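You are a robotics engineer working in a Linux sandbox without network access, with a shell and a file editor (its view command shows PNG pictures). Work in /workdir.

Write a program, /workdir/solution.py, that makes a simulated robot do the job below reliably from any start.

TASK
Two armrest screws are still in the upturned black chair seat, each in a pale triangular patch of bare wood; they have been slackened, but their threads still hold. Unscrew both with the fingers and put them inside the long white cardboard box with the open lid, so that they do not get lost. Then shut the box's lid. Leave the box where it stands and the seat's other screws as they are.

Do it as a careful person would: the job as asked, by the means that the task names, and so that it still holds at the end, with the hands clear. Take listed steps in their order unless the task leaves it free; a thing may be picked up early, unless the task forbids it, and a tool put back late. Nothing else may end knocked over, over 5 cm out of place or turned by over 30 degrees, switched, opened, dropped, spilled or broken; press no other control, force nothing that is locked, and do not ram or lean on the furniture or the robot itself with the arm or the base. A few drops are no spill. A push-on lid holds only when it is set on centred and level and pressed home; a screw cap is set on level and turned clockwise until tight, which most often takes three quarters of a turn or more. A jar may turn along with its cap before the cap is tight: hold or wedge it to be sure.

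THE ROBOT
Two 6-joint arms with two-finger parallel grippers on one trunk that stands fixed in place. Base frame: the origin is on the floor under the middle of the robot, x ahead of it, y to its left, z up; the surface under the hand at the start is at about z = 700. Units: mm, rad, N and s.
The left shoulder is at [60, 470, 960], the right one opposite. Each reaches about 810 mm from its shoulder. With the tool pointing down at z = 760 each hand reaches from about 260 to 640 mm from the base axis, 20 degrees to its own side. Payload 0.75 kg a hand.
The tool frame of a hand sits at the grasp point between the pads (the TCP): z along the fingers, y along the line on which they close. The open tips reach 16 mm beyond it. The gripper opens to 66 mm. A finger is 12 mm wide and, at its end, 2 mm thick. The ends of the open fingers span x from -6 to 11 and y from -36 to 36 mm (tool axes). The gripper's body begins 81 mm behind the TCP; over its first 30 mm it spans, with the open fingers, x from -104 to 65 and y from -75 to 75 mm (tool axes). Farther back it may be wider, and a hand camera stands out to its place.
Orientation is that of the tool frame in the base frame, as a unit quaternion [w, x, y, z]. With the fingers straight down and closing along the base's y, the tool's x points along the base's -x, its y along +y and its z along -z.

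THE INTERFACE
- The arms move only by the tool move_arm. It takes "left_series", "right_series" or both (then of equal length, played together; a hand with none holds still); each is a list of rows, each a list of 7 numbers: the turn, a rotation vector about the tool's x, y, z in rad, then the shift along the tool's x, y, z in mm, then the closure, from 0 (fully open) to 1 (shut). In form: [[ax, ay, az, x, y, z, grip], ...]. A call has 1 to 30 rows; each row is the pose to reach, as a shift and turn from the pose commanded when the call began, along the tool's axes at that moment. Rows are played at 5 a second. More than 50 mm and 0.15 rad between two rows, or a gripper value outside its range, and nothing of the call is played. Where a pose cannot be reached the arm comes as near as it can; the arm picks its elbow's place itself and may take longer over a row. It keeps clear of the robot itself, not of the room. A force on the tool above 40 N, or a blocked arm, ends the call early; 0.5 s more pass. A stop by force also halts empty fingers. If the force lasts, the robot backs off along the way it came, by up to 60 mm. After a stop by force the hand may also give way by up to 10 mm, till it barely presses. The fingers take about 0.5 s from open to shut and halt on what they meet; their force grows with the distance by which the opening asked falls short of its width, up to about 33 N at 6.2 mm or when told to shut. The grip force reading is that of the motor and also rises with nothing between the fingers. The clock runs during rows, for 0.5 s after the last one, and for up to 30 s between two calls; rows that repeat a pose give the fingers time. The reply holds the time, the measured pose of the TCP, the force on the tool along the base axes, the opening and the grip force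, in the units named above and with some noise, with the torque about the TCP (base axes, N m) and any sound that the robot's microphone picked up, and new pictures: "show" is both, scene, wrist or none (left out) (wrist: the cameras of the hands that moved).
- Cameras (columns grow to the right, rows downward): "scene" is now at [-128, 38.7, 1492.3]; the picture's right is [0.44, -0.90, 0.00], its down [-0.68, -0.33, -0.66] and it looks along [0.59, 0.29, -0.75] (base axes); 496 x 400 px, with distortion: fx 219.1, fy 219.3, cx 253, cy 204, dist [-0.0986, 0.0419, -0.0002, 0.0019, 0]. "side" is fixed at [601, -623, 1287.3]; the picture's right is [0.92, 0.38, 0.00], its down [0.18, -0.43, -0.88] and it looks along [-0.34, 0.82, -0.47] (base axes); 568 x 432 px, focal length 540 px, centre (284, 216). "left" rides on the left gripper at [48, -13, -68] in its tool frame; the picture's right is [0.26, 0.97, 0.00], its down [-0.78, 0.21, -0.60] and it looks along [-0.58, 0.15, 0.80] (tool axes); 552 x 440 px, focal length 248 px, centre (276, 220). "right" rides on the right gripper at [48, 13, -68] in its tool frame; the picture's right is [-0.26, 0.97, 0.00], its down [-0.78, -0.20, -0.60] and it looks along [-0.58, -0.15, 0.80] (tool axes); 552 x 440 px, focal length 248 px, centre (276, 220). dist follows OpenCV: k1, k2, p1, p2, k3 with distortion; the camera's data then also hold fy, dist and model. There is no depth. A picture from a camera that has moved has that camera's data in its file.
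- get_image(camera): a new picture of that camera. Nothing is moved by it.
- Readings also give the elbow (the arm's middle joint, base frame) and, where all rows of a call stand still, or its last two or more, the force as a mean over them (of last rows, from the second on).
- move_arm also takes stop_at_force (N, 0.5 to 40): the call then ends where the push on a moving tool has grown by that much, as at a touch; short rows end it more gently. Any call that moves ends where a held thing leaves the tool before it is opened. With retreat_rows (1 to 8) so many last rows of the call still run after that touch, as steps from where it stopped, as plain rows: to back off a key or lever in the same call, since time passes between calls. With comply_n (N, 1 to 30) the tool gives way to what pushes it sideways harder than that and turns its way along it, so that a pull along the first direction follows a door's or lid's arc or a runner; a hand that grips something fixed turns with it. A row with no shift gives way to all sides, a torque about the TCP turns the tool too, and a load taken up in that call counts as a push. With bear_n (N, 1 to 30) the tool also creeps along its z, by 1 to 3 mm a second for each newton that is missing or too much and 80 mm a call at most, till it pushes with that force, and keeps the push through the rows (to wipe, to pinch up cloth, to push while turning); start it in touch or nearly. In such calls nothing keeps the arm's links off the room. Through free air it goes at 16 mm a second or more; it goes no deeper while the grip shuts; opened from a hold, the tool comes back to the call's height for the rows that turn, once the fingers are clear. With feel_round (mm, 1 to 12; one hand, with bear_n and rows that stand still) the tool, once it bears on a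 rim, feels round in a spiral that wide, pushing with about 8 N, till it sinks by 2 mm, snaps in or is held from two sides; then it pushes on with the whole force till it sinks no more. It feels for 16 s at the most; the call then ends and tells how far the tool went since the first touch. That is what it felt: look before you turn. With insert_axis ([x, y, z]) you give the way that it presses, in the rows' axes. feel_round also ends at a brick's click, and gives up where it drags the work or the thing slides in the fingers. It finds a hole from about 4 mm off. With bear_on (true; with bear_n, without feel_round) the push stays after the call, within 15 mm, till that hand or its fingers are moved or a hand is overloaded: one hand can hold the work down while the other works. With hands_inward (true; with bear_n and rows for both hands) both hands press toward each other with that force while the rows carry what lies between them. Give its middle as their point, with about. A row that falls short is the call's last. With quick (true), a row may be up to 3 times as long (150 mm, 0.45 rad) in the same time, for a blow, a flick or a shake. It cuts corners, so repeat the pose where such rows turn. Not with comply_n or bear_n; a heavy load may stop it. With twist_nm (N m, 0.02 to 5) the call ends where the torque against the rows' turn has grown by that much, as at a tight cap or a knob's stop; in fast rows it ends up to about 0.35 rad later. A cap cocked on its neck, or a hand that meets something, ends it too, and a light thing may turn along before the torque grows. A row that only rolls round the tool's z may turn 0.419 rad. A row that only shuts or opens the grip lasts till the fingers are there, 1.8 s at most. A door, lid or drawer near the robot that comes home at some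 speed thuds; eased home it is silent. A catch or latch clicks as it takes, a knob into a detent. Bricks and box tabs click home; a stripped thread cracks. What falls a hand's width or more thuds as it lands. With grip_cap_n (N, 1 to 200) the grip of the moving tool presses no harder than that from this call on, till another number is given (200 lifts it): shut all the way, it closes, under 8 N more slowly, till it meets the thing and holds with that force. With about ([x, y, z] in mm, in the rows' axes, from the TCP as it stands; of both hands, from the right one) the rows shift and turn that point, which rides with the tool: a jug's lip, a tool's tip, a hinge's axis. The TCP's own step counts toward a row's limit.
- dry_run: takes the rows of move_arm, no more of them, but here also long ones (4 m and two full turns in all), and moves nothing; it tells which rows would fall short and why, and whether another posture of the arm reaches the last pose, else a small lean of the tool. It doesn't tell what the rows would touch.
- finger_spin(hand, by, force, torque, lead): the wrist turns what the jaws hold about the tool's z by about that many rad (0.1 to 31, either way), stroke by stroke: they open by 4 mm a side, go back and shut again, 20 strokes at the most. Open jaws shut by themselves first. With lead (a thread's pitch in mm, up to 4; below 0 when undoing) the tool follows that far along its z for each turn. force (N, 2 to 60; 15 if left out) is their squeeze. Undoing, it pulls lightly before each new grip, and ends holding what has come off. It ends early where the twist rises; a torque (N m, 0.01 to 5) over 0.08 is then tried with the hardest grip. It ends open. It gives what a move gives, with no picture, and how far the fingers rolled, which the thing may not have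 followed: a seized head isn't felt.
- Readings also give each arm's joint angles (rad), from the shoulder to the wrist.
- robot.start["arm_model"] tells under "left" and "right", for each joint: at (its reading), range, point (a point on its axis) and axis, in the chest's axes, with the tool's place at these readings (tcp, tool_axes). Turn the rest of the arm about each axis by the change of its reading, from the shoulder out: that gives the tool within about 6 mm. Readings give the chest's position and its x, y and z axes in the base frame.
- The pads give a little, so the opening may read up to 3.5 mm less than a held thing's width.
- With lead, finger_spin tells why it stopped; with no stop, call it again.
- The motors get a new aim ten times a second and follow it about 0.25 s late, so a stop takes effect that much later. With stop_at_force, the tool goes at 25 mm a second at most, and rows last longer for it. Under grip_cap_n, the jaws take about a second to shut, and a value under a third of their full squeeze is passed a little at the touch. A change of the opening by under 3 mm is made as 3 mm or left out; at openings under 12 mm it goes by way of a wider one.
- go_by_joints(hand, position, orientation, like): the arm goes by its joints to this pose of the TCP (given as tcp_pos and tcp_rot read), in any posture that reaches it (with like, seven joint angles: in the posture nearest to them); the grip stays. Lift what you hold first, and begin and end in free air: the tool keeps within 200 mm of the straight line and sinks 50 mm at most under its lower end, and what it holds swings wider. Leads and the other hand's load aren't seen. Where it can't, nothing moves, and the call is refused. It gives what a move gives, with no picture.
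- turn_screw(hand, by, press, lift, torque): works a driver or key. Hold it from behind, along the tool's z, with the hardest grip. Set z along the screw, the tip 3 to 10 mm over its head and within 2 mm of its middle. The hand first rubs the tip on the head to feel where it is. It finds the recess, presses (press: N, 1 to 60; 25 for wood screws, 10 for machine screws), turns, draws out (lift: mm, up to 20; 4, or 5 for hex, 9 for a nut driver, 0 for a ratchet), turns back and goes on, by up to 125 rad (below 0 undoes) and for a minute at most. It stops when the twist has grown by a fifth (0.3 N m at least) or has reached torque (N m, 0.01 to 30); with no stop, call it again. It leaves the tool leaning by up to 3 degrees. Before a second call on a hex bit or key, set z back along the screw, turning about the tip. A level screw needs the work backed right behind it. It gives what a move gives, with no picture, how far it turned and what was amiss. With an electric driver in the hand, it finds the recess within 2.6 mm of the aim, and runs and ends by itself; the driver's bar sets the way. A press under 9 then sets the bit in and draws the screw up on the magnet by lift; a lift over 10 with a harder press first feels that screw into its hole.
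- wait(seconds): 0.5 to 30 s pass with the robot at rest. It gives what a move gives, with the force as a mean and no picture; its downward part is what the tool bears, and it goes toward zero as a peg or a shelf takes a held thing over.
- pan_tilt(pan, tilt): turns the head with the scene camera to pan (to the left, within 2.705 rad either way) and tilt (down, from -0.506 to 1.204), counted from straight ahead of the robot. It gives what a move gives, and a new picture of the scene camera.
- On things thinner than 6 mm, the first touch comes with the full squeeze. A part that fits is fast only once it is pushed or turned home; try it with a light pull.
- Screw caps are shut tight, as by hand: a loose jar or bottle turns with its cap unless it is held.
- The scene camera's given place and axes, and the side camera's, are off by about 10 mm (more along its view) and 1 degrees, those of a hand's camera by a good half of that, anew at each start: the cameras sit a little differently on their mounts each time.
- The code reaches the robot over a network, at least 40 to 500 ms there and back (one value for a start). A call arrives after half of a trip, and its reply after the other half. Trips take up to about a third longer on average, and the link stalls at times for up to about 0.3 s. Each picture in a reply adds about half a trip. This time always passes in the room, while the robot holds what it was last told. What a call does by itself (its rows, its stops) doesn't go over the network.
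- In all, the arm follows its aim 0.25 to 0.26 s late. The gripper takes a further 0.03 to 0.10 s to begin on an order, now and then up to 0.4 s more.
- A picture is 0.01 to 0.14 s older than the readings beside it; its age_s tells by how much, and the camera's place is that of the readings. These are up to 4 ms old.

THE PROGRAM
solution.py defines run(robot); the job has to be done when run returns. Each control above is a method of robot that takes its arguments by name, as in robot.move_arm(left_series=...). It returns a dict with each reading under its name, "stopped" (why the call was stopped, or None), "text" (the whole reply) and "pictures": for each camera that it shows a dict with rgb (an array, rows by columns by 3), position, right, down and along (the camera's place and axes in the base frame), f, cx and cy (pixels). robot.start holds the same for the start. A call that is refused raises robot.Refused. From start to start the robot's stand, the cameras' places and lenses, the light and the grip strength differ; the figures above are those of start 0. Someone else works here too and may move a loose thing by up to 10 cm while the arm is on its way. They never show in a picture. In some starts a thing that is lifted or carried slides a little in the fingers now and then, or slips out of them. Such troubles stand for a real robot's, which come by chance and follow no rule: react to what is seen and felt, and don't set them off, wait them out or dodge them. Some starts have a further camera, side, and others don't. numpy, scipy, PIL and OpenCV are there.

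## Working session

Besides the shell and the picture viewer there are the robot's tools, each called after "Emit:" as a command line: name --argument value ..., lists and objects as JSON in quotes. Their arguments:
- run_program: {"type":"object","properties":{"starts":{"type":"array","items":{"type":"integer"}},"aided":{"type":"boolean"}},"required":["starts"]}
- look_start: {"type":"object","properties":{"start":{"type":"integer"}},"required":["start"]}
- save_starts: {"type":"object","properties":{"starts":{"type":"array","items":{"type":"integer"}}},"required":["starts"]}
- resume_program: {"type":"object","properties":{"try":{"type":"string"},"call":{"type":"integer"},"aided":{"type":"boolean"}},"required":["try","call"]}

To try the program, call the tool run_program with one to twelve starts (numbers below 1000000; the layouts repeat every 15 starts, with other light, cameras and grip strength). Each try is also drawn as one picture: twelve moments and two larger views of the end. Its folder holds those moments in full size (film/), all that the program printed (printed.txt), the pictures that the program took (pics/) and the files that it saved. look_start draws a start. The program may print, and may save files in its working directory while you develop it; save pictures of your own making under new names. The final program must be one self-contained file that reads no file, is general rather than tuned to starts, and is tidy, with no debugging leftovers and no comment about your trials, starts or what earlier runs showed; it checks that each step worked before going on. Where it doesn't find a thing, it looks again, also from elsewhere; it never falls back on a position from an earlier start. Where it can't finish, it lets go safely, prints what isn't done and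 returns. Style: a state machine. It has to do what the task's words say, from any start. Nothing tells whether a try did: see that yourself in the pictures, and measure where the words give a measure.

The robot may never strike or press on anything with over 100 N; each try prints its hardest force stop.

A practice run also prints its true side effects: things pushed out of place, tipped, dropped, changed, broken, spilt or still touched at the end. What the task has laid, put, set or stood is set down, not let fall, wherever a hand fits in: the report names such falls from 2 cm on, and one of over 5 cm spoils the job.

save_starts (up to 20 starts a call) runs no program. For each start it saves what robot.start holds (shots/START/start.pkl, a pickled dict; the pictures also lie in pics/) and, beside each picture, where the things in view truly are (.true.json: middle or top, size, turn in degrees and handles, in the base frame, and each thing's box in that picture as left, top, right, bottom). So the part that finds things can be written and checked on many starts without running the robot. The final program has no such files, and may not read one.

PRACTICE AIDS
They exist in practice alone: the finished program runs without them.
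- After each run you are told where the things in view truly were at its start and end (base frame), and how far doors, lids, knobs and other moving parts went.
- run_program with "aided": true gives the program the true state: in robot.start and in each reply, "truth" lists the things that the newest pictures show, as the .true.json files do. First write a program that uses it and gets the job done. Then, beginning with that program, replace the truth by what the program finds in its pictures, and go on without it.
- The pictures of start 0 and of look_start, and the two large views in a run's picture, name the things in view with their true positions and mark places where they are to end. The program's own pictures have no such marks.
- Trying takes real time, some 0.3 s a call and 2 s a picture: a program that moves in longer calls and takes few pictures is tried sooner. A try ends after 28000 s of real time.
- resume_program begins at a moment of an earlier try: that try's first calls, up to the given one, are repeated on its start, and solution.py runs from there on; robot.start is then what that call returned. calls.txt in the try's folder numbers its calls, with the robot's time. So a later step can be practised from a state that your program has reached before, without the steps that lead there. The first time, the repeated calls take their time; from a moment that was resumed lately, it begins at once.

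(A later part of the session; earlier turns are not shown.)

View /workdir/m_scene.png

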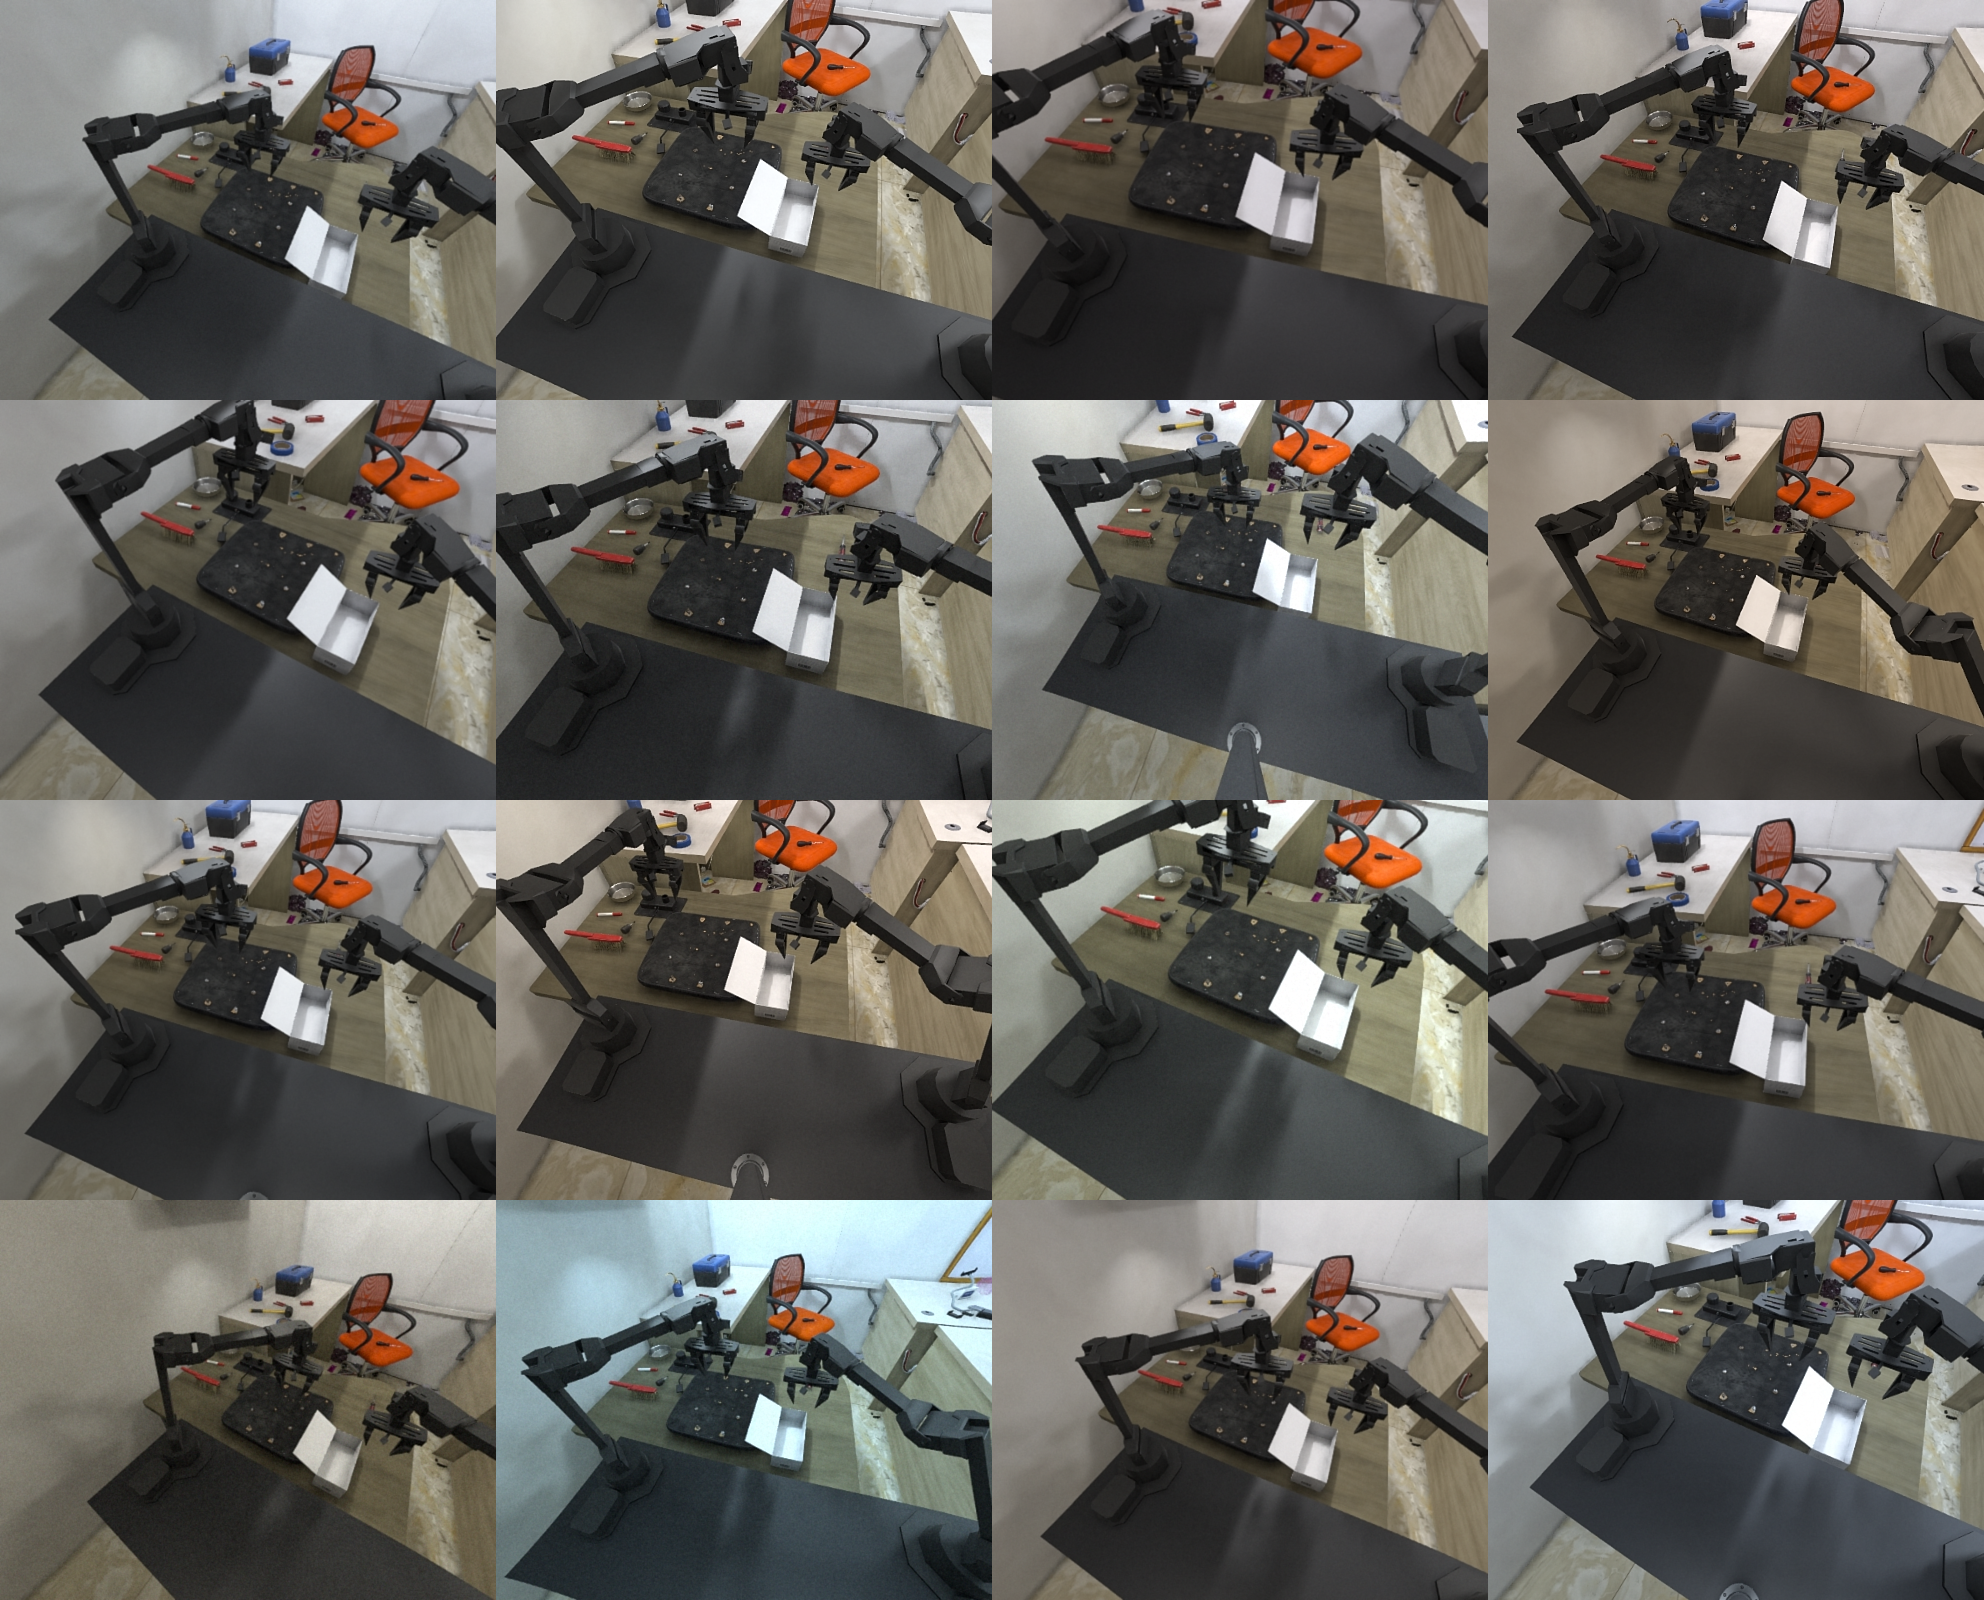

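View /workdir/m_left.png

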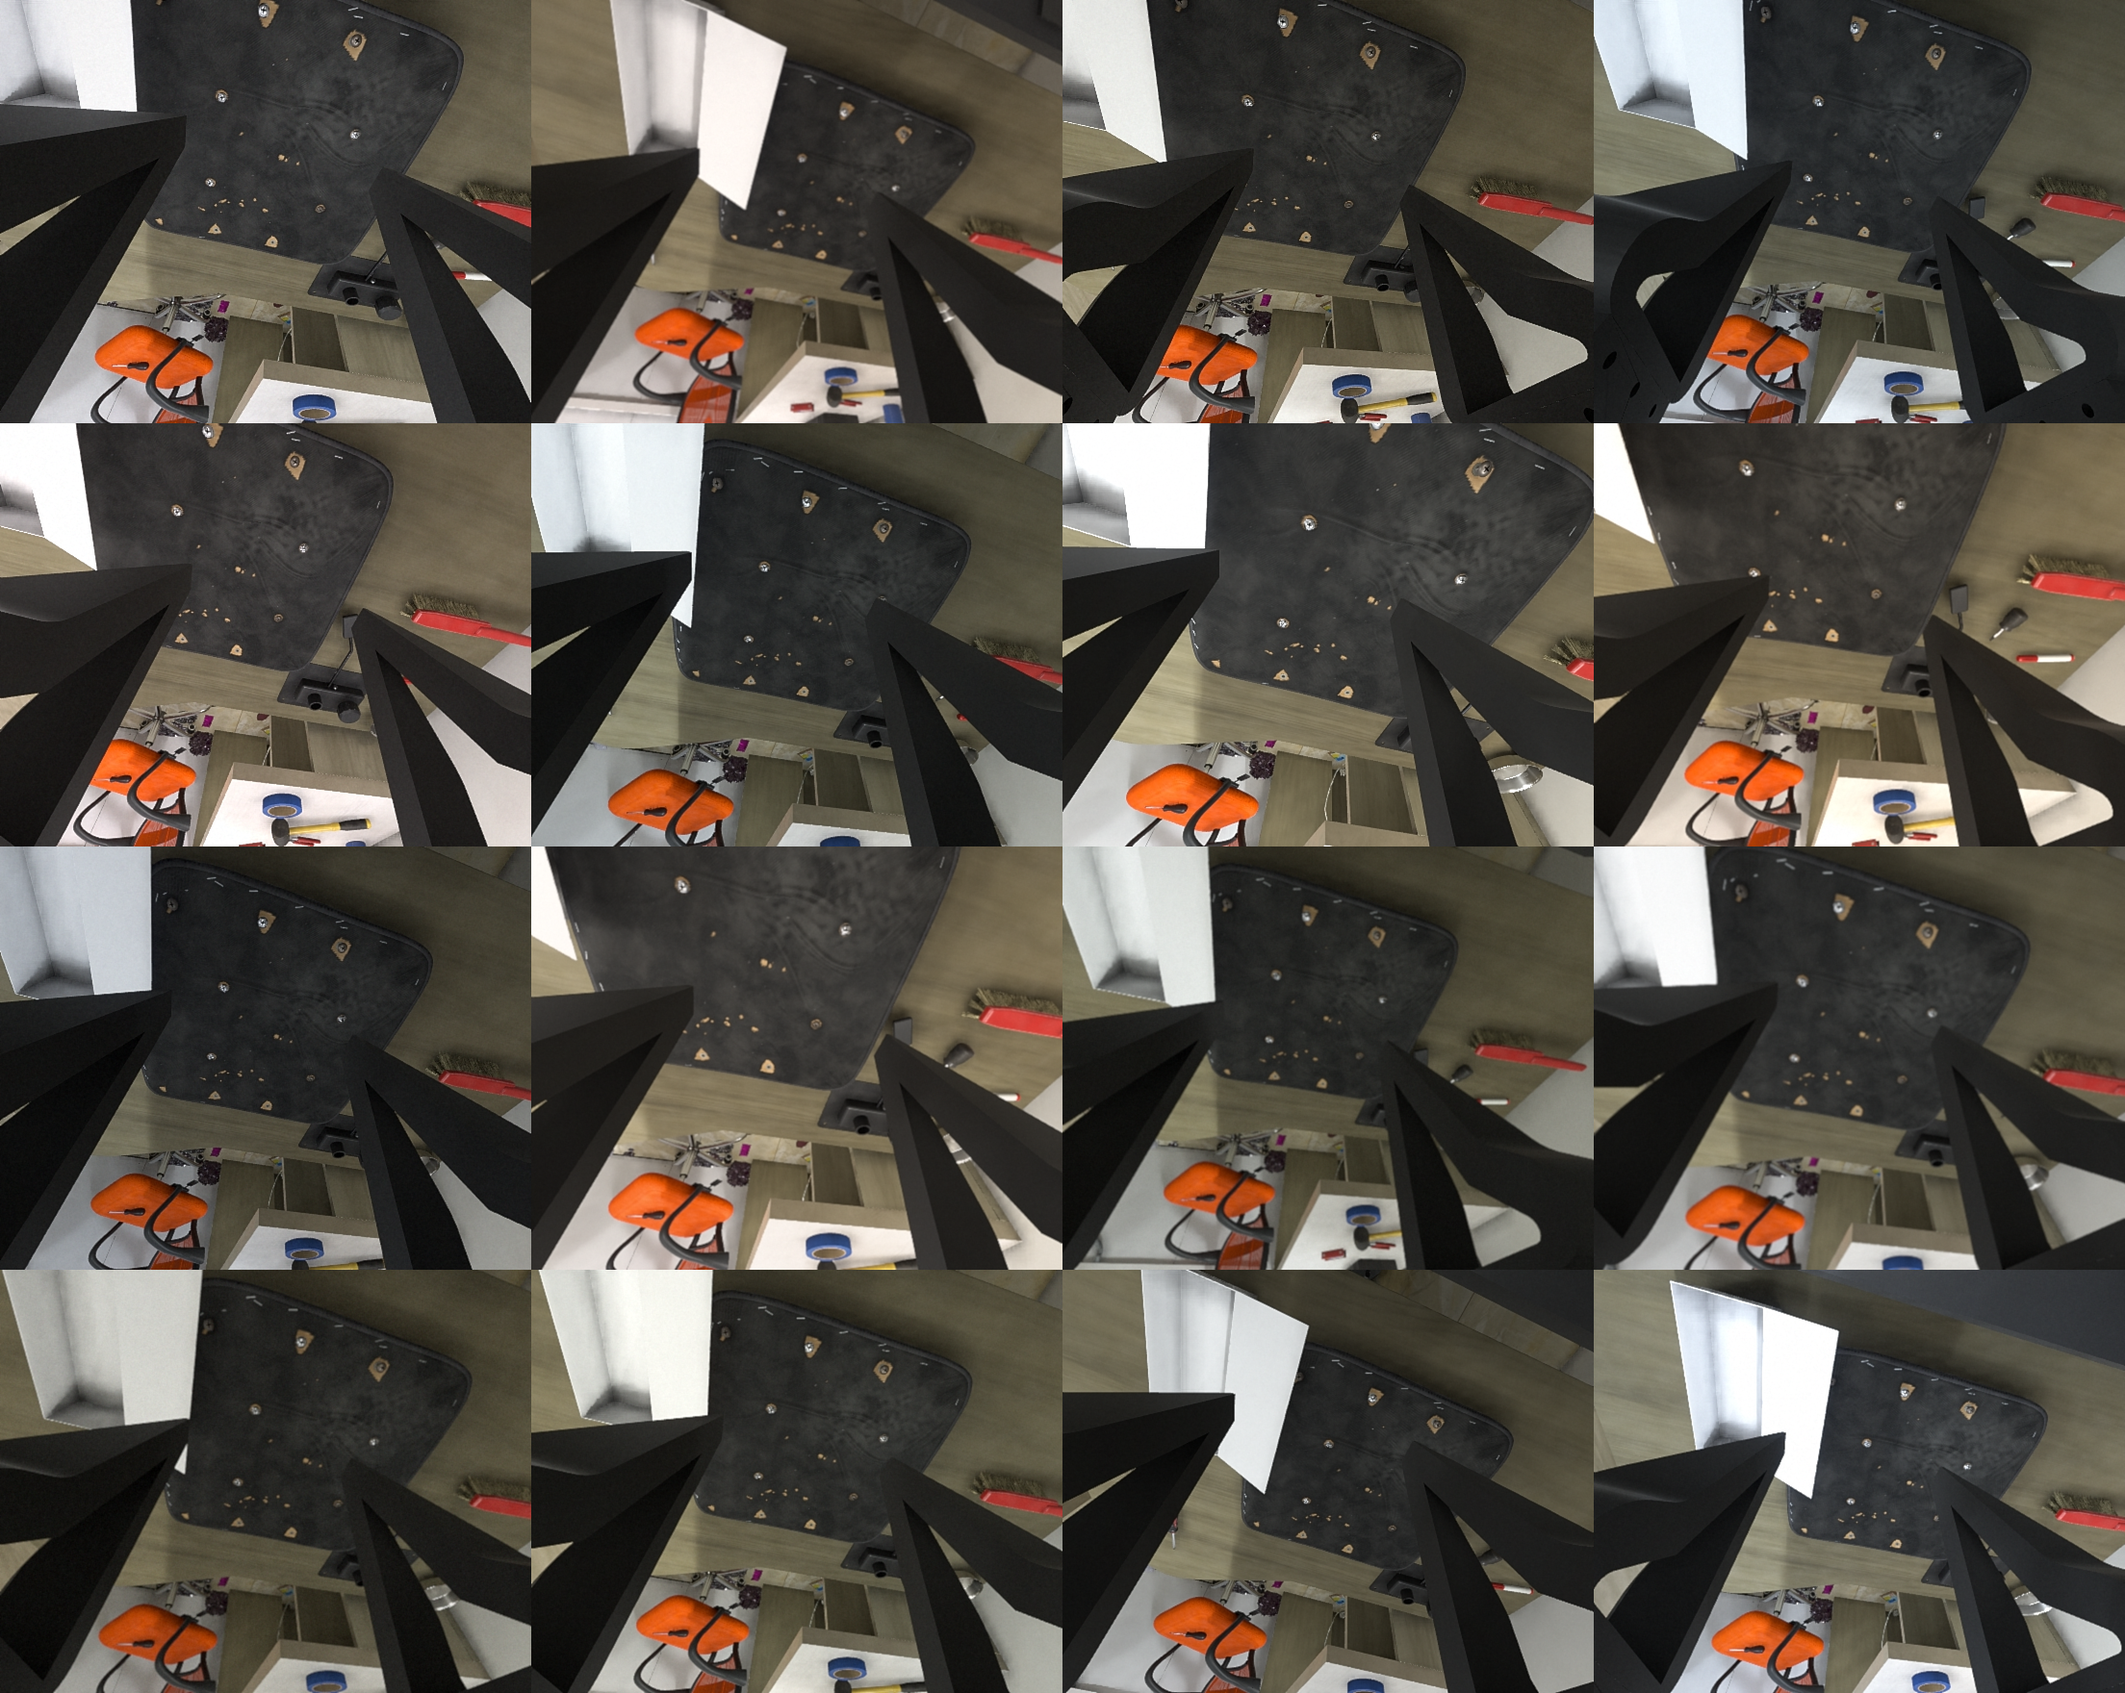

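```bash
cd /workdir; cat > cams.py <<'E'
import pickle,json,sys,glob
import numpy as np
from scipy.spatial.transform import Rotation as Ro
np.set_printoptions(precision=3,suppress=True,linewidth=200)
for s in map(int,sys.argv[1:]):
    d=pickle.load(open(f'shots/{s}/start.pkl','rb'))
    for h in ('left','right'):
        p=d['pictures'][h]; q=d[h+'_tcp_rot']; R=Ro.from_quat([*q[1:],q[0]]).as_matrix()
        print(s,h,R.T@(p['position']-d[h+'_tcp_pos']),R.T@p['right'],R.T@p['along'],p['f'],p['cx'],p['cy'],p.get('dist'),p['rgb'].shape)
    p=d['pictures']['scene']; print('   scene',p['position'],p['f'],p['cx'],p['cy'],p.get('dist'),p['rgb'].shape)
    p=d['pictures'].get('side'); 
    if p: print('   side',p['position'],p['along'],p['f'])
E
python3 cams.py $(seq 0 19)
python3 -c "
from PIL import Image
for cam in ['side']:
    ims=[Image.open(f'shots/{s}/pics/000_{cam}.png') for s in range(12)]
    w,h=ims[0].size
    M=Image.new('RGB',(w*4,h*3))
    for i,m in enumerate(ims): M.paste(m,((i%4)*w,(i//4)*h))
    M.save(f'm_{cam}.png')
"
```

```text
0 left [ 47.285 -12.747 -68.321] [0.256 0.967 0.001] [-0.575  0.152  0.804] 248.4 276.0 220.0 None (440, 552, 3)
0 right [ 47.611  12.752 -68.42 ] [-0.255  0.967  0.002] [-0.577 -0.154  0.802] 248.4 276.0 220.0 None (440, 552, 3)
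   scene [-128.    38.7 1492.3] 219.1 253.0 204.0 [-0.099  0.042 -0.     0.002  0.   ] (400, 496, 3)
   side [ 601.  -623.  1287.3] [-0.34   0.816 -0.468] 539.8
1 left [ 47.286 -11.947 -68.315] [0.256 0.967 0.002] [-0.577  0.152  0.803] 248.4 276.0 220.0 None (440, 552, 3)
1 right [ 47.653  11.971 -68.97 ] [-0.256  0.967  0.001] [-0.577 -0.154  0.803] 248.4 276.0 220.0 None (440, 552, 3)
   scene [-128.3   25.3 1485.5] 265.4 253.0 204.0 [-0.099  0.042 -0.     0.002  0.   ] (400, 496, 3)
   side [1662.1   74.6 1131. ] [-0.977  0.105 -0.188] 593.5
2 left [ 47.925 -12.046 -68.517] [0.255 0.967 0.002] [-0.577  0.151  0.803] 248.4 276.0 220.0 None (440, 552, 3)
2 right [ 47.252  12.672 -68.881] [-0.256  0.967  0.001] [-0.577 -0.153  0.803] 248.4 276.0 220.0 None (440, 552, 3)
   scene [-127.    19.  1484.9] 283.2 253.0 204.0 [-0.099  0.042 -0.     0.002  0.   ] (400, 496, 3)
   side [1215.9 -107.  1242.7] [-0.871  0.24  -0.428] 537.9
3 left [ 47.559 -12.846 -68.332] [ 0.257  0.967 -0.001] [-0.577  0.154  0.802] 248.4 276.0 220.0 None (440, 552, 3)
3 right [ 47.888  12.606 -68.843] [-0.256  0.967 -0.001] [-0.575 -0.152  0.804] 248.4 276.0 220.0 None (440, 552, 3)
   scene [-128.4   27.3 1486.1] 241.6 253.0 204.0 [-0.099  0.042 -0.     0.002  0.   ] (400, 496, 3)
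   side [1154.   523.1 1151.8] [-0.873 -0.399 -0.28 ] 593.5
4 left [ 47.459 -13.12  -68.382] [0.257 0.966 0.001] [-0.577  0.153  0.803] 248.4 276.0 220.0 None (440, 552, 3)
4 right [ 47.826  12.866 -68.978] [-0.256  0.967  0.002] [-0.576 -0.154  0.803] 248.4 276.0 220.0 None (440, 552, 3)
   scene [-135.9   42.3 1485.6] 273.8 253.0 204.0 [-0.099  0.042 -0.     0.002  0.   ] (400, 496, 3)
   side [1043.7  780.7 1294.2] [-0.7   -0.583 -0.412] 593.5
5 left [ 47.61  -12.39  -68.291] [ 0.256  0.967 -0.   ] [-0.577  0.153  0.802] 248.4 276.0 220.0 None (440, 552, 3)
5 right [ 47.226  12.405 -68.751] [-0.256  0.967 -0.002] [-0.576 -0.15   0.804] 248.4 276.0 220.0 None (440, 552, 3)
   scene [-126.1   22.7 1487.1] 274.5 253.0 204.0 [-0.099  0.042 -0.     0.002  0.   ] (400, 496, 3)
   side [1314.4  214.7 1079.8] [-0.976 -0.018 -0.218] 593.5
6 left [ 47.385 -12.152 -68.329] [ 0.256  0.967 -0.   ] [-0.577  0.153  0.802] 248.4 276.0 220.0 None (440, 552, 3)
6 right [ 47.611  12.552 -68.418] [-0.255  0.967  0.   ] [-0.578 -0.152  0.802] 248.4 276.0 220.0 None (440, 552, 3)
   scene [-139.5   16.  1472.1] 205.6 253.0 204.0 [-0.099  0.042 -0.     0.002  0.   ] (400, 496, 3)
   side [1588.    -0.5 1156.3] [-0.971  0.105 -0.215] 593.5
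7 left [ 47.586 -12.926 -68.38 ] [ 0.254  0.967 -0.   ] [-0.577  0.152  0.803] 248.4 276.0 220.0 None (440, 552, 3)
7 right [ 47.721  12.537 -68.302] [-0.258  0.966 -0.001] [-0.576 -0.153  0.803] 248.4 276.0 220.0 None (440, 552, 3)
   scene [-126.    28.2 1489.3] 235.0 253.0 204.0 [-0.099  0.042 -0.     0.002  0.   ] (400, 496, 3)
   side [1040.2 -397.4 1157.5] [-0.762  0.563 -0.32 ] 565.3
8 left [ 47.123 -12.882 -68.503] [ 0.256  0.967 -0.002] [-0.576  0.154  0.802] 248.4 276.0 220.0 None (440, 552, 3)
8 right [ 47.914  12.61  -68.943] [-0.257  0.966 -0.001] [-0.577 -0.153  0.802] 248.4 276.0 220.0 None (440, 552, 3)
   scene [-127.8   26.5 1486.4] 236.3 253.0 204.0 [-0.099  0.042 -0.     0.002  0.   ] (400, 496, 3)
   side [1260.7  188.2 1268.4] [-0.896 -0.002 -0.444] 553.5
9 left [ 47.187 -12.825 -68.483] [0.255 0.967 0.003] [-0.577  0.15   0.803] 248.4 276.0 220.0 None (440, 552, 3)
9 right [ 47.612  12.676 -68.573] [-0.256  0.967  0.002] [-0.577 -0.155  0.802] 248.4 276.0 220.0 None (440, 552, 3)
   scene [-132.7   14.7 1478. ] 237.7 253.0 204.0 [-0.099  0.042 -0.     0.002  0.   ] (400, 496, 3)
   side [1267.8  213.3 1278.1] [-0.893  0.013 -0.45 ] 558.7
10 left [ 46.986 -12.52  -68.37 ] [ 0.258  0.966 -0.   ] [-0.574  0.153  0.805] 248.4 276.0 220.0 None (440, 552, 3)
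10 right [ 47.388  12.367 -68.87 ] [-0.255  0.967  0.002] [-0.574 -0.153  0.805] 248.4 276.0 220.0 None (440, 552, 3)
   scene [-133.2   32.4 1483. ] 275.2 253.0 204.0 [-0.099  0.042 -0.     0.002  0.   ] (400, 496, 3)
   side [1174.1 -740.9 1281.5] [-0.671  0.667 -0.324] 593.5
11 left [ 47.624 -12.146 -68.42 ] [0.257 0.966 0.   ] [-0.575  0.153  0.803] 248.4 276.0 220.0 None (440, 552, 3)
11 right [ 47.55   12.25  -68.622] [-0.255  0.967 -0.002] [-0.577 -0.15   0.803] 248.4 276.0 220.0 None (440, 552, 3)
   scene [-117.9   18.1 1496.7] 269.5 253.0 204.0 [-0.099  0.042 -0.     0.002  0.   ] (400, 496, 3)
   side [1205.5 -124.9 1250.1] [-0.854  0.282 -0.437] 537.1
12 left [ 47.061 -12.382 -68.408] [ 0.257  0.967 -0.002] [-0.576  0.154  0.803] 248.4 276.0 220.0 None (440, 552, 3)
12 right [ 47.612  12.613 -68.645] [-0.256  0.967 -0.   ] [-0.577 -0.152  0.803] 248.4 276.0 220.0 None (440, 552, 3)
   scene [-130.2   48.6 1496.6] 205.6 253.0 204.0 [-0.099  0.042 -0.     0.002  0.   ] (400, 496, 3)
   side [ 751.6 -602.  1174.3] [-0.455  0.829 -0.325] 537.1
13 left [ 48.124 -12.184 -68.391] [0.255 0.967 0.001] [-0.577  0.152  0.803] 248.4 276.0 220.0 None (440, 552, 3)
13 right [ 47.225  12.429 -68.804] [-0.257  0.966  0.   ] [-0.576 -0.153  0.803] 248.4 276.0 220.0 None (440, 552, 3)
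   scene [-120.6   21.1 1493.7] 207.6 253.0 204.0 [-0.099  0.042 -0.     0.002  0.   ] (400, 496, 3)
   side [1017.1  769.5 1271.6] [-0.674 -0.632 -0.383] 593.5
14 left [ 47.647 -12.153 -68.22 ] [0.255 0.967 0.002] [-0.578  0.151  0.802] 248.4 276.0 220.0 None (440, 552, 3)
14 right [ 47.488  12.369 -68.769] [-0.256  0.966  0.001] [-0.575 -0.154  0.804] 248.4 276.0 220.0 None (440, 552, 3)
   scene [-125.4   37.2 1494.8] 221.4 253.0 204.0 [-0.099  0.042 -0.     0.002  0.   ] (400, 496, 3)
   side [1303.8  313.9 1091.3] [-0.967 -0.11  -0.228] 593.5
15 left [ 47.649 -12.21  -68.435] [ 0.255  0.967 -0.001] [-0.577  0.153  0.802] 248.4 276.0 220.0 None (440, 552, 3)
15 right [ 48.381  13.017 -67.844] [-0.258  0.966  0.001] [-0.577 -0.155  0.802] 248.4 276.0 220.0 None (440, 552, 3)
   scene [-137.4   35.4 1480.3] 250.4 253.0 204.0 [-0.099  0.042 -0.     0.002  0.   ] (400, 496, 3)
   side [1231.6  366.4 1059.1] [-0.958 -0.217 -0.185] 593.5
16 left [ 47.722 -12.022 -68.169] [0.257 0.966 0.001] [-0.577  0.153  0.803] 248.4 276.0 220.0 None (440, 552, 3)
16 right [ 47.326  12.367 -68.776] [-0.256  0.967 -0.   ] [-0.577 -0.153  0.802] 248.4 276.0 220.0 None (440, 552, 3)
   scene [-136.4   35.5 1481.3] 215.5 253.0 204.0 [-0.099  0.042 -0.     0.002  0.   ] (400, 496, 3)
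   side [1253.4   -7.1 1229.3] [-0.89   0.214 -0.403] 553.5
17 left [ 47.523 -12.047 -68.32 ] [ 0.258  0.966 -0.   ] [-0.575  0.154  0.804] 248.4 276.0 220.0 None (440, 552, 3)
17 right [ 47.315  12.146 -69.117] [-0.254  0.967  0.003] [-0.576 -0.154  0.803] 248.4 276.0 220.0 None (440, 552, 3)
   scene [-120.8   26.8 1495.7] 272.9 253.0 204.0 [-0.099  0.042 -0.     0.002  0.   ] (400, 496, 3)
   side [ 763.1 -572.5 1244.7] [-0.469  0.779 -0.416] 552.7
18 left [ 47.09  -12.586 -68.809] [ 0.255  0.967 -0.001] [-0.576  0.153  0.803] 248.4 276.0 220.0 None (440, 552, 3)
18 right [ 47.811  12.852 -68.419] [-0.256  0.967  0.001] [-0.578 -0.153  0.802] 248.4 276.0 220.0 None (440, 552, 3)
   scene [-124.6   11.5 1486.1] 226.8 253.0 204.0 [-0.099  0.042 -0.     0.002  0.   ] (400, 496, 3)
   side [1559.4 -103.8 1208. ] [-0.95   0.171 -0.262] 593.5
19 left [ 47.619 -13.285 -68.102] [0.254 0.967 0.002] [-0.578  0.151  0.802] 248.4 276.0 220.0 None (440, 552, 3)
19 right [ 47.653  12.871 -68.98 ] [-0.256  0.967  0.001] [-0.576 -0.153  0.803] 248.4 276.0 220.0 None (440, 552, 3)
   scene [-137.4   29.  1477.8] 243.5 253.0 204.0 [-0.099  0.042 -0.     0.002  0.   ] (400, 496, 3)
   side [1264.8  173.1 1281. ] [-0.889  0.044 -0.455] 555.4
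```

View /workdir/m_side.png

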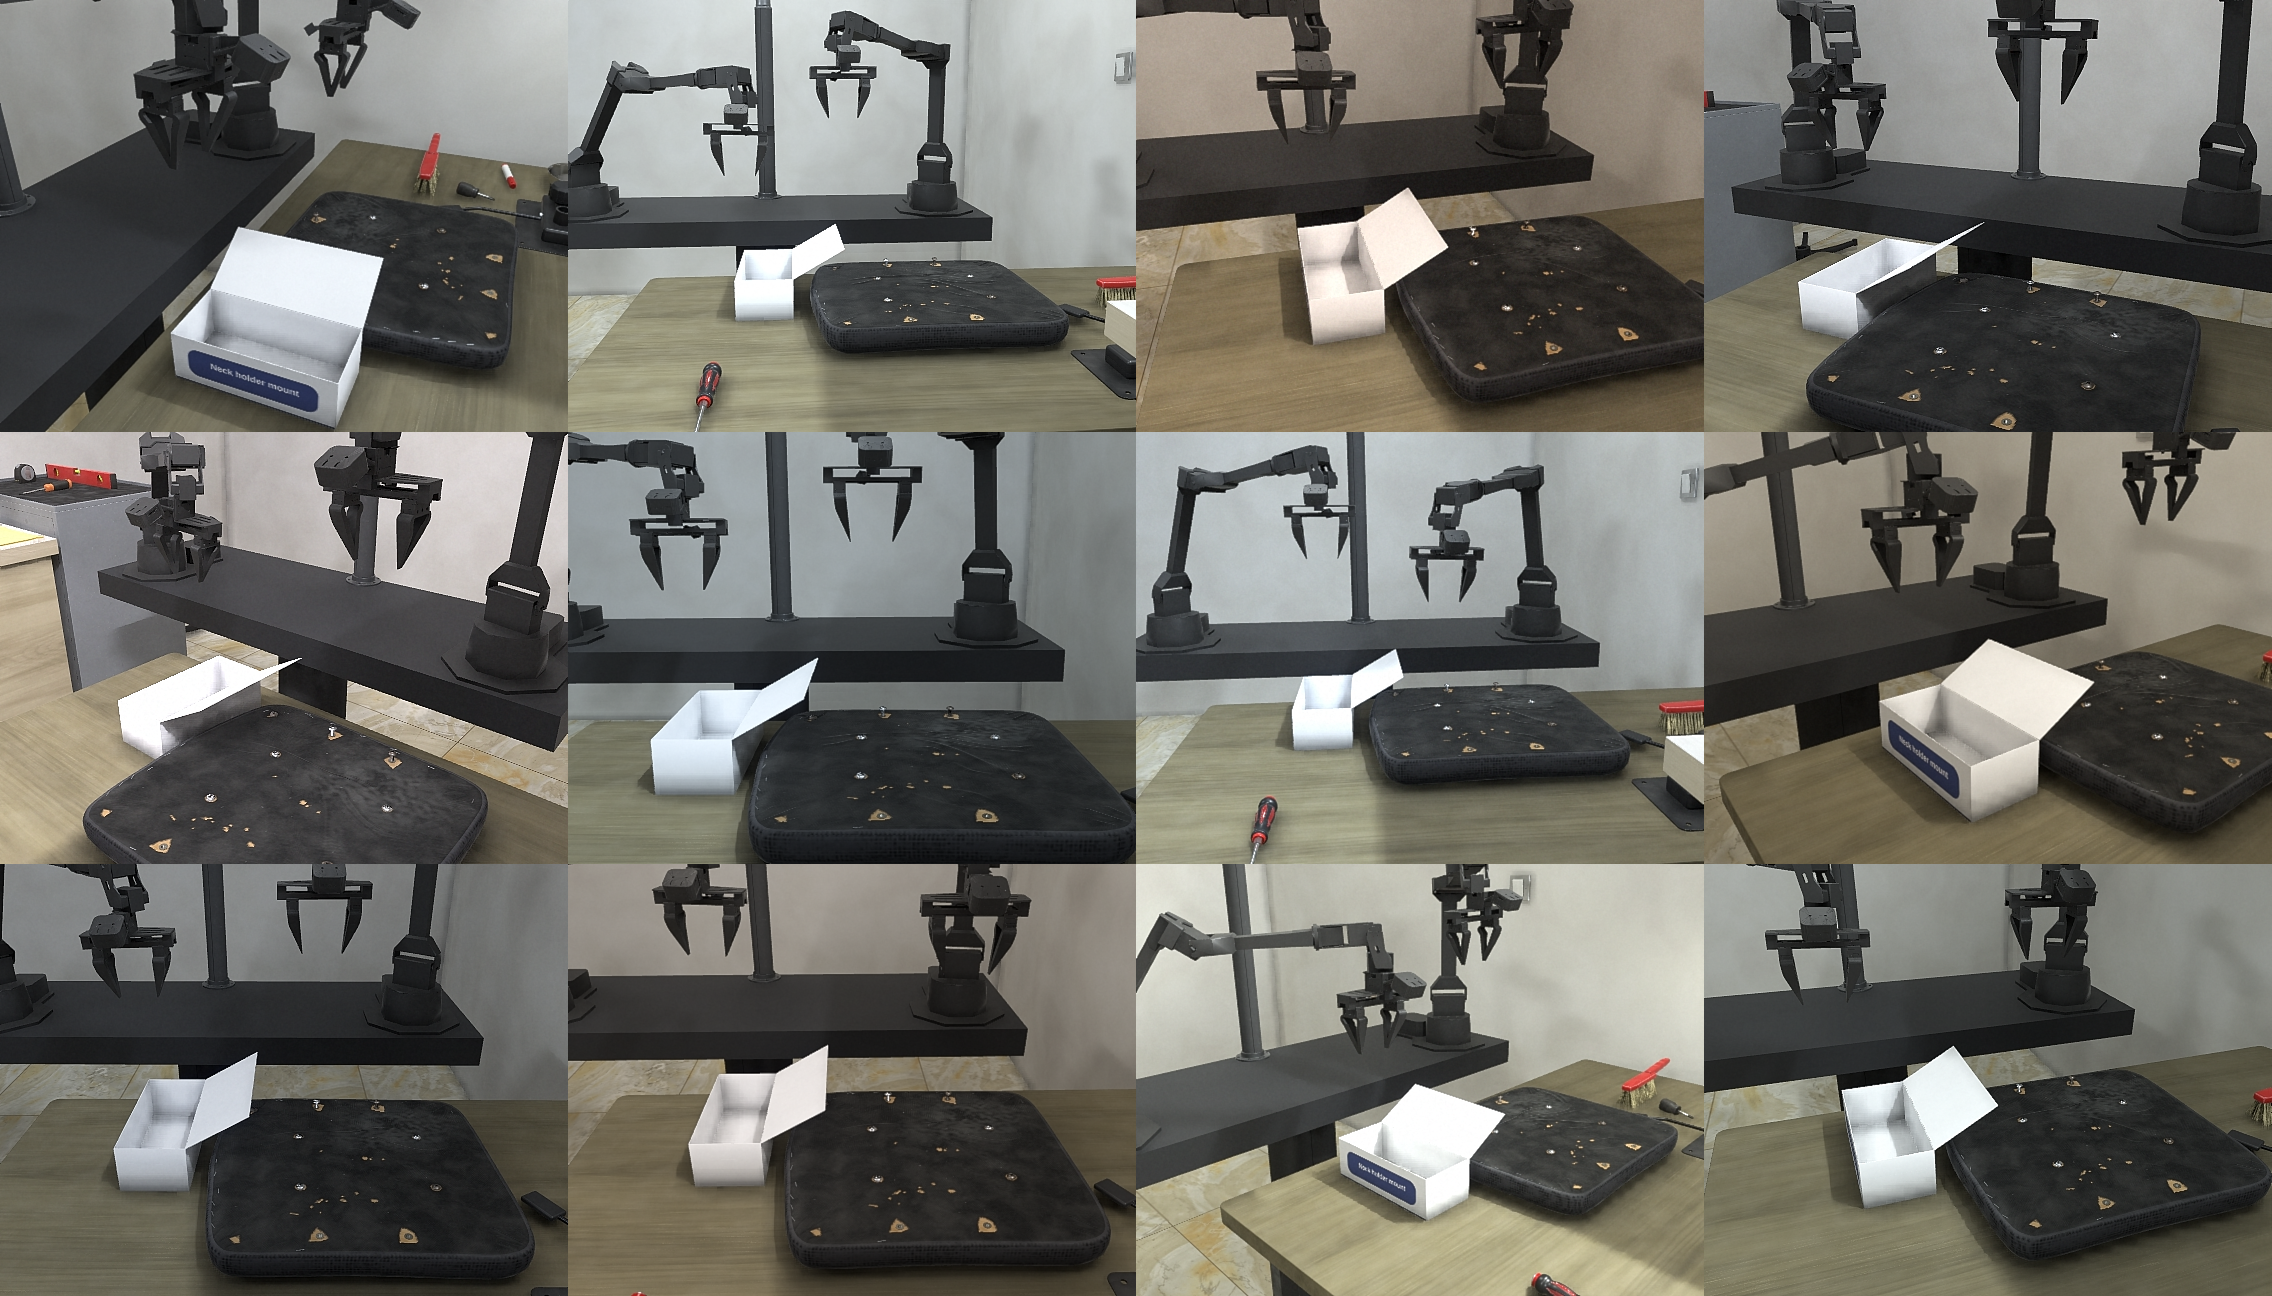

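```bash
mkdir -p /workdir/dev; cd /workdir; cat > dev/lib0.py <<'E'
import numpy as np, pickle, cv2
from scipy.spatial.transform import Rotation as Ro
np.set_printoptions(precision=2,suppress=True,linewidth=200)
DOWN=np.array([[-1.,0,0],[0,1,0],[0,0,-1]])
def Rz(a): return Ro.from_rotvec([0,0,a]).as_matrix()
def rot(q): return Ro.from_quat([*q[1:],q[0]]).as_matrix()
class A:
    def __init__(s,robot):
        s.robot=robot; s.r=robot.start; s.g={'left':0.,'right':0.}; s.log=[]; s.truth={}
        s.keep(s.r,'start')
    def keep(s,r,tag=''):
        if 'left_tcp_pos' in r: s.r=r
        s.log.append((tag,r))
        for t in r.get('truth',[]) or []:
            if isinstance(t,dict): s.truth[(t['name'],)+((round(t['centre'][1]/40),round(t['centre'][0]/40)) if 'screw' in t['name'] else ())]=t
        return r
    def pose(s,h): return np.array(s.r[h+'_tcp_pos']),rot(s.r[h+'_tcp_rot'])
    def goto(s,h,p=None,R=None,g=None,step=30,tag='',hold=0,**kw):
        p0,R0=s.pose(h)
        d=R0.T@(np.array(p)-p0) if p is not None else np.zeros(3)
        w=Ro.from_matrix(R0.T@R).as_rotvec() if R is not None else np.zeros(3)
        if g is not None: s.g[h]=g
        n=int(max(1,np.ceil(np.linalg.norm(d)/step),np.ceil(np.linalg.norm(w)/.12)))
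        n=min(n,30-hold)
        rows=[[*map(float,w*k/n),*map(float,d*k/n),s.g[h]] for k in list(range(1,n+1))+[n]*hold]
        r=s.keep(s.robot.move_arm(**{h+'_series':rows},**kw),tag)
        s.say(h,tag,p)
        return r
    def say(s,h,tag='',p=None):
        r=s.r; pp,R=s.pose(h)
        print(f"{tag:10s} t={r['time_s']} p={pp} err={pp-p if p is not None else ''} z={np.degrees(R[:2,2])} F={r[h+'_force']} T={r[h+'_ft_torque']} w={r[h+'_grip_width']} ff={r[h+'_finger_force']} stop={r['stopped']}")
    def pic(s,c,tag=''):
        r=s.robot.get_image(camera=c); s.keep(r,tag); return r
    def save(s): pickle.dump(s.log,open('log.pkl','wb'))
E
cat > dev/e1.py <<'E'
def run(robot):
    a=A(robot)
    print(robot.start['truth'][:2])
    sc=sorted([t['centre'] for t in robot.start['truth'] if t['name']=='armrest screw'],key=lambda c:c[1])
    print(sc)
    x,y,_=sc[-1]
    r=a.pic('left'); print(r.keys()); print(r['text'])
    r=a.goto('left',[x,y,950],DOWN,tag='950',show='wrist'); print(r['text'])
    a.goto('left',[x,y,950],DOWN,tag='950b',show='wrist')
    a.goto('left',[x,y,870],DOWN,tag='870',show='wrist')
    a.goto('left',[x,y,870],DOWN,g=1,hold=3,tag='870shut',show='wrist')
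    a.goto('left',[x,y,820],DOWN,g=.6,tag='820',show='wrist')
    a.goto('left',[x,y,820],DOWN,g=.6,tag='820b',show='wrist')
    for i in range(4):
        p,_=a.pose('left')
        a.goto('left',p+[2,0,0],None,tag='dx2')
    for i in range(4):
        p,_=a.pose('left')
        a.goto('left',p+[-2,0,0],None,tag='dx-2')
    for i in range(4):
        p,_=a.pose('left')
        a.goto('left',p+[0,2,0],None,tag='dy2')
    for i in range(4):
        p,_=a.pose('left')
        a.goto('left',p+[0,-2,0],None,tag='dy-2')
    a.goto('left',[x,y,800],DOWN,g=.6,tag='800',show='wrist')
    a.goto('left',[x,y,820],DOWN@Rz(.8),g=.6,tag='820r',show='wrist')
    a.goto('left',[x,y,820],DOWN@Rz(-.8),g=.6,tag='820r',show='wrist')
    a.goto('left',[x,y,950],DOWN,g=.6,tag='950',show='wrist')
    a.save()
E
cat dev/lib0.py dev/e1.py > solution.py
```

```text
(no output)
```

Emit:
run_program --starts '[0]' --aided true

```text
start 0: the program ran to its end; ended at 33 s after 27 calls; force stops 0; side effects: none; picture: runs/002_start0/film.png
truly, at the start (base frame, mm): chair seat middle [463.0, 246.0, 728.0], turned -90.0 degrees; long white box lid middle [350.0, 29.0, 814.0], turned to 150.0 degrees (shut 0.0, open 150.0); armrest screw middle [287.0, 195.0, 762.0], turned -90.0 degrees; armrest screw middle [287.0, 310.0, 762.0], turned -90.0 degrees; plate screw middle [393.0, 160.0, 750.0], turned -90.0 degrees; plate screw middle [393.0, 365.0, 750.0], turned -90.0 degrees; long white box middle [350.0, -80.0, 742.0], turned 0.0 degrees; plate screw middle [535.0, 160.0, 750.0], turned -90.0 degrees; plate screw middle [535.0, 365.0, 750.0], turned -90.0 degrees
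truly, at the end (base frame, mm): chair seat middle [463.0, 246.0, 728.0], turned -90.0 degrees; long white box lid middle [350.0, 29.0, 814.0], turned to 150.0 degrees (shut 0.0, open 150.0); armrest screw middle [287.0, 310.0, 762.0], turned -90.0 degrees; armrest screw middle [287.0, 195.0, 762.0], turned -90.0 degrees; plate screw middle [393.0, 365.0, 750.0], turned -90.0 degrees; plate screw middle [393.0, 160.0, 750.0], turned -90.0 degrees; corner screw middle [300.0, 76.0, 750.0], turned -90.0 degrees; plate screw middle [535.0, 365.0, 750.0], turned -90.0 degrees; long white box middle [350.0, -80.0, 742.0], turned 0.0 degrees; plate screw middle [535.0, 160.0, 750.0], turned -90.0 degrees; tilt lock lever middle [566.0, 544.0, 721.0], slid to 0.0 (shut 0.0, open 20.0)
truly, parts that move: long white box lid turns from 0 (shut) to 150 (open) degrees: 150 at the start, 150 to 150 on the way, 150 at the end; tilt lock lever slides from 0 (shut) to 20 (open) mm: 0 at the start, 0 to 0 on the way, 0 at the end
.3 -1.2] z=[-0.46  0.12] F=[-7.5, 5.0, 4.7] T=[0.16, 0.35, 0.08] w=26.0 ff=0.0 stop=None
dx2        t=12.5 p=[288.  311.3 816.5] err=[-1.3 -0.1  0.1] z=[-0.34  0.12] F=[-9.6, 6.7, 3.8] T=[0.0, 0.12, 0.05] w=26.0 ff=0.0 stop=None
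dx-2       t=13.4 p=[287.9 310.6 816.6] err=[ 1.9 -0.7  0.1] z=[-0.34  0.11] F=[-4.2, 4.8, 3.4] T=[0.09, 0.22, 0.03] w=26.0 ff=0.0 stop=None
dx-2       t=14.3 p=[288.  309.6 816.5] err=[ 2.1 -1.  -0.1] z=[-0.11  0.  ] F=[3.4, -0.5, 4.4] T=[0.23, 0.37, 0.03] w=26.0 ff=0.0 stop=None
dx-2       t=15.2 p=[286.5 309.9 815.8] err=[ 0.5  0.3 -0.7] z=[-0.23  0.  ] F=[5.5, -2.7, 3.5] T=[0.23, 0.4, 0.04] w=26.0 ff=0.0 stop=None
dx-2       t=16.1 p=[284.3 310.7 814.6] err=[-0.2  0.8 -1.2] z=[-0.46  0.23] F=[6.8, -2.5, 1.7] T=[0.24, 0.45, 0.01] w=26.0 ff=0.0 stop=None
dy2        t=17.1 p=[282.4 312.1 813.7] err=[-1.9 -0.6 -0.9] z=[-0.69  0.35] F=[8.8, -5.0, -2.1] T=[0.09, 0.24, 0.02] w=26.0 ff=0.0 stop=None
dy2        t=18.0 p=[281.7 312.8 813.3] err=[-0.7 -1.3 -0.4] z=[-0.8   0.35] F=[8.0, -7.0, -2.9] T=[0.17, 0.29, 0.08] w=26.0 ff=0.1 stop=None
dy2        t=18.9 p=[281.7 315.3 812.7] err=[ 0.   0.5 -0.6] z=[-0.92  0.46] F=[8.3, -6.7, -3.0] T=[0.25, 0.4, 0.09] w=26.0 ff=0.1 stop=None
dy2        t=19.8 p=[281.7 317.1 812. ] err=[ 0.  -0.2 -0.7] z=[-0.92  0.46] F=[9.5, -7.6, -2.8] T=[0.23, 0.41, 0.1] w=26.0 ff=0.2 stop=None
dy-2       t=20.6 p=[280.9 316.5 812.1] err=[-0.8  1.4  0.1] z=[-0.92  0.46] F=[2.5, -1.1, -4.8] T=[0.03, 0.15, 0.01] w=26.0 ff=0.0 stop=None
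dy-2       t=21.5 p=[280.7 316.1 812.2] err=[-0.2  1.6  0.1] z=[-0.92  0.46] F=[0.6, 1.3, -4.8] T=[-0.02, 0.0, 0.0] w=26.0 ff=0.2 stop=None
dy-2       t=22.4 p=[279.6 313.9 812.1] err=[-1.1 -0.2 -0.1] z=[-0.92  0.46] F=[-3.1, 2.9, -0.9] T=[0.08, 0.18, -0.01] w=26.0 ff=0.1 stop=None
dy-2       t=23.4 p=[279.5 312.7 812.3] err=[-0.1  0.8  0.2] z=[-0.8   0.46] F=[-4.7, 4.5, -2.0] T=[0.03, 0.08, 0.01] w=26.0 ff=0.0 stop=None
800        t=24.4 p=[286.7 307.6 803.8] err=[-0.3 -2.4  3.8] z=[ 0.23 -0.11] F=[-9.1, 5.2, 5.4] T=[0.25, 0.37, 0.0] w=26.0 ff=0.1 stop=None
820r       t=26.6 p=[286.5 313.2 811.1] err=[-0.5  3.2 -8.9] z=[-1.07  0.7 ] F=[-2.0, 0.4, -12.0] T=[-0.18, -0.4, -0.03] w=26.0 ff=0.0 stop=None
820r       t=30.2 p=[288.7 308.8 822.2] err=[ 1.7 -1.2  2.2] z=[ 0.45 -0.18] F=[5.1, -3.2, -10.5] T=[-0.32, -0.33, 0.03] w=26.0 ff=0.1 stop=None
950        t=32.5 p=[285.  309.6 946.9] err=[-2.  -0.4 -3.1] z=[-0.46  0.23] F=[0.9, -2.3, -11.9] T=[-0.27, -0.39, 0.06] w=26.0 ff=0.0 stop=None
```

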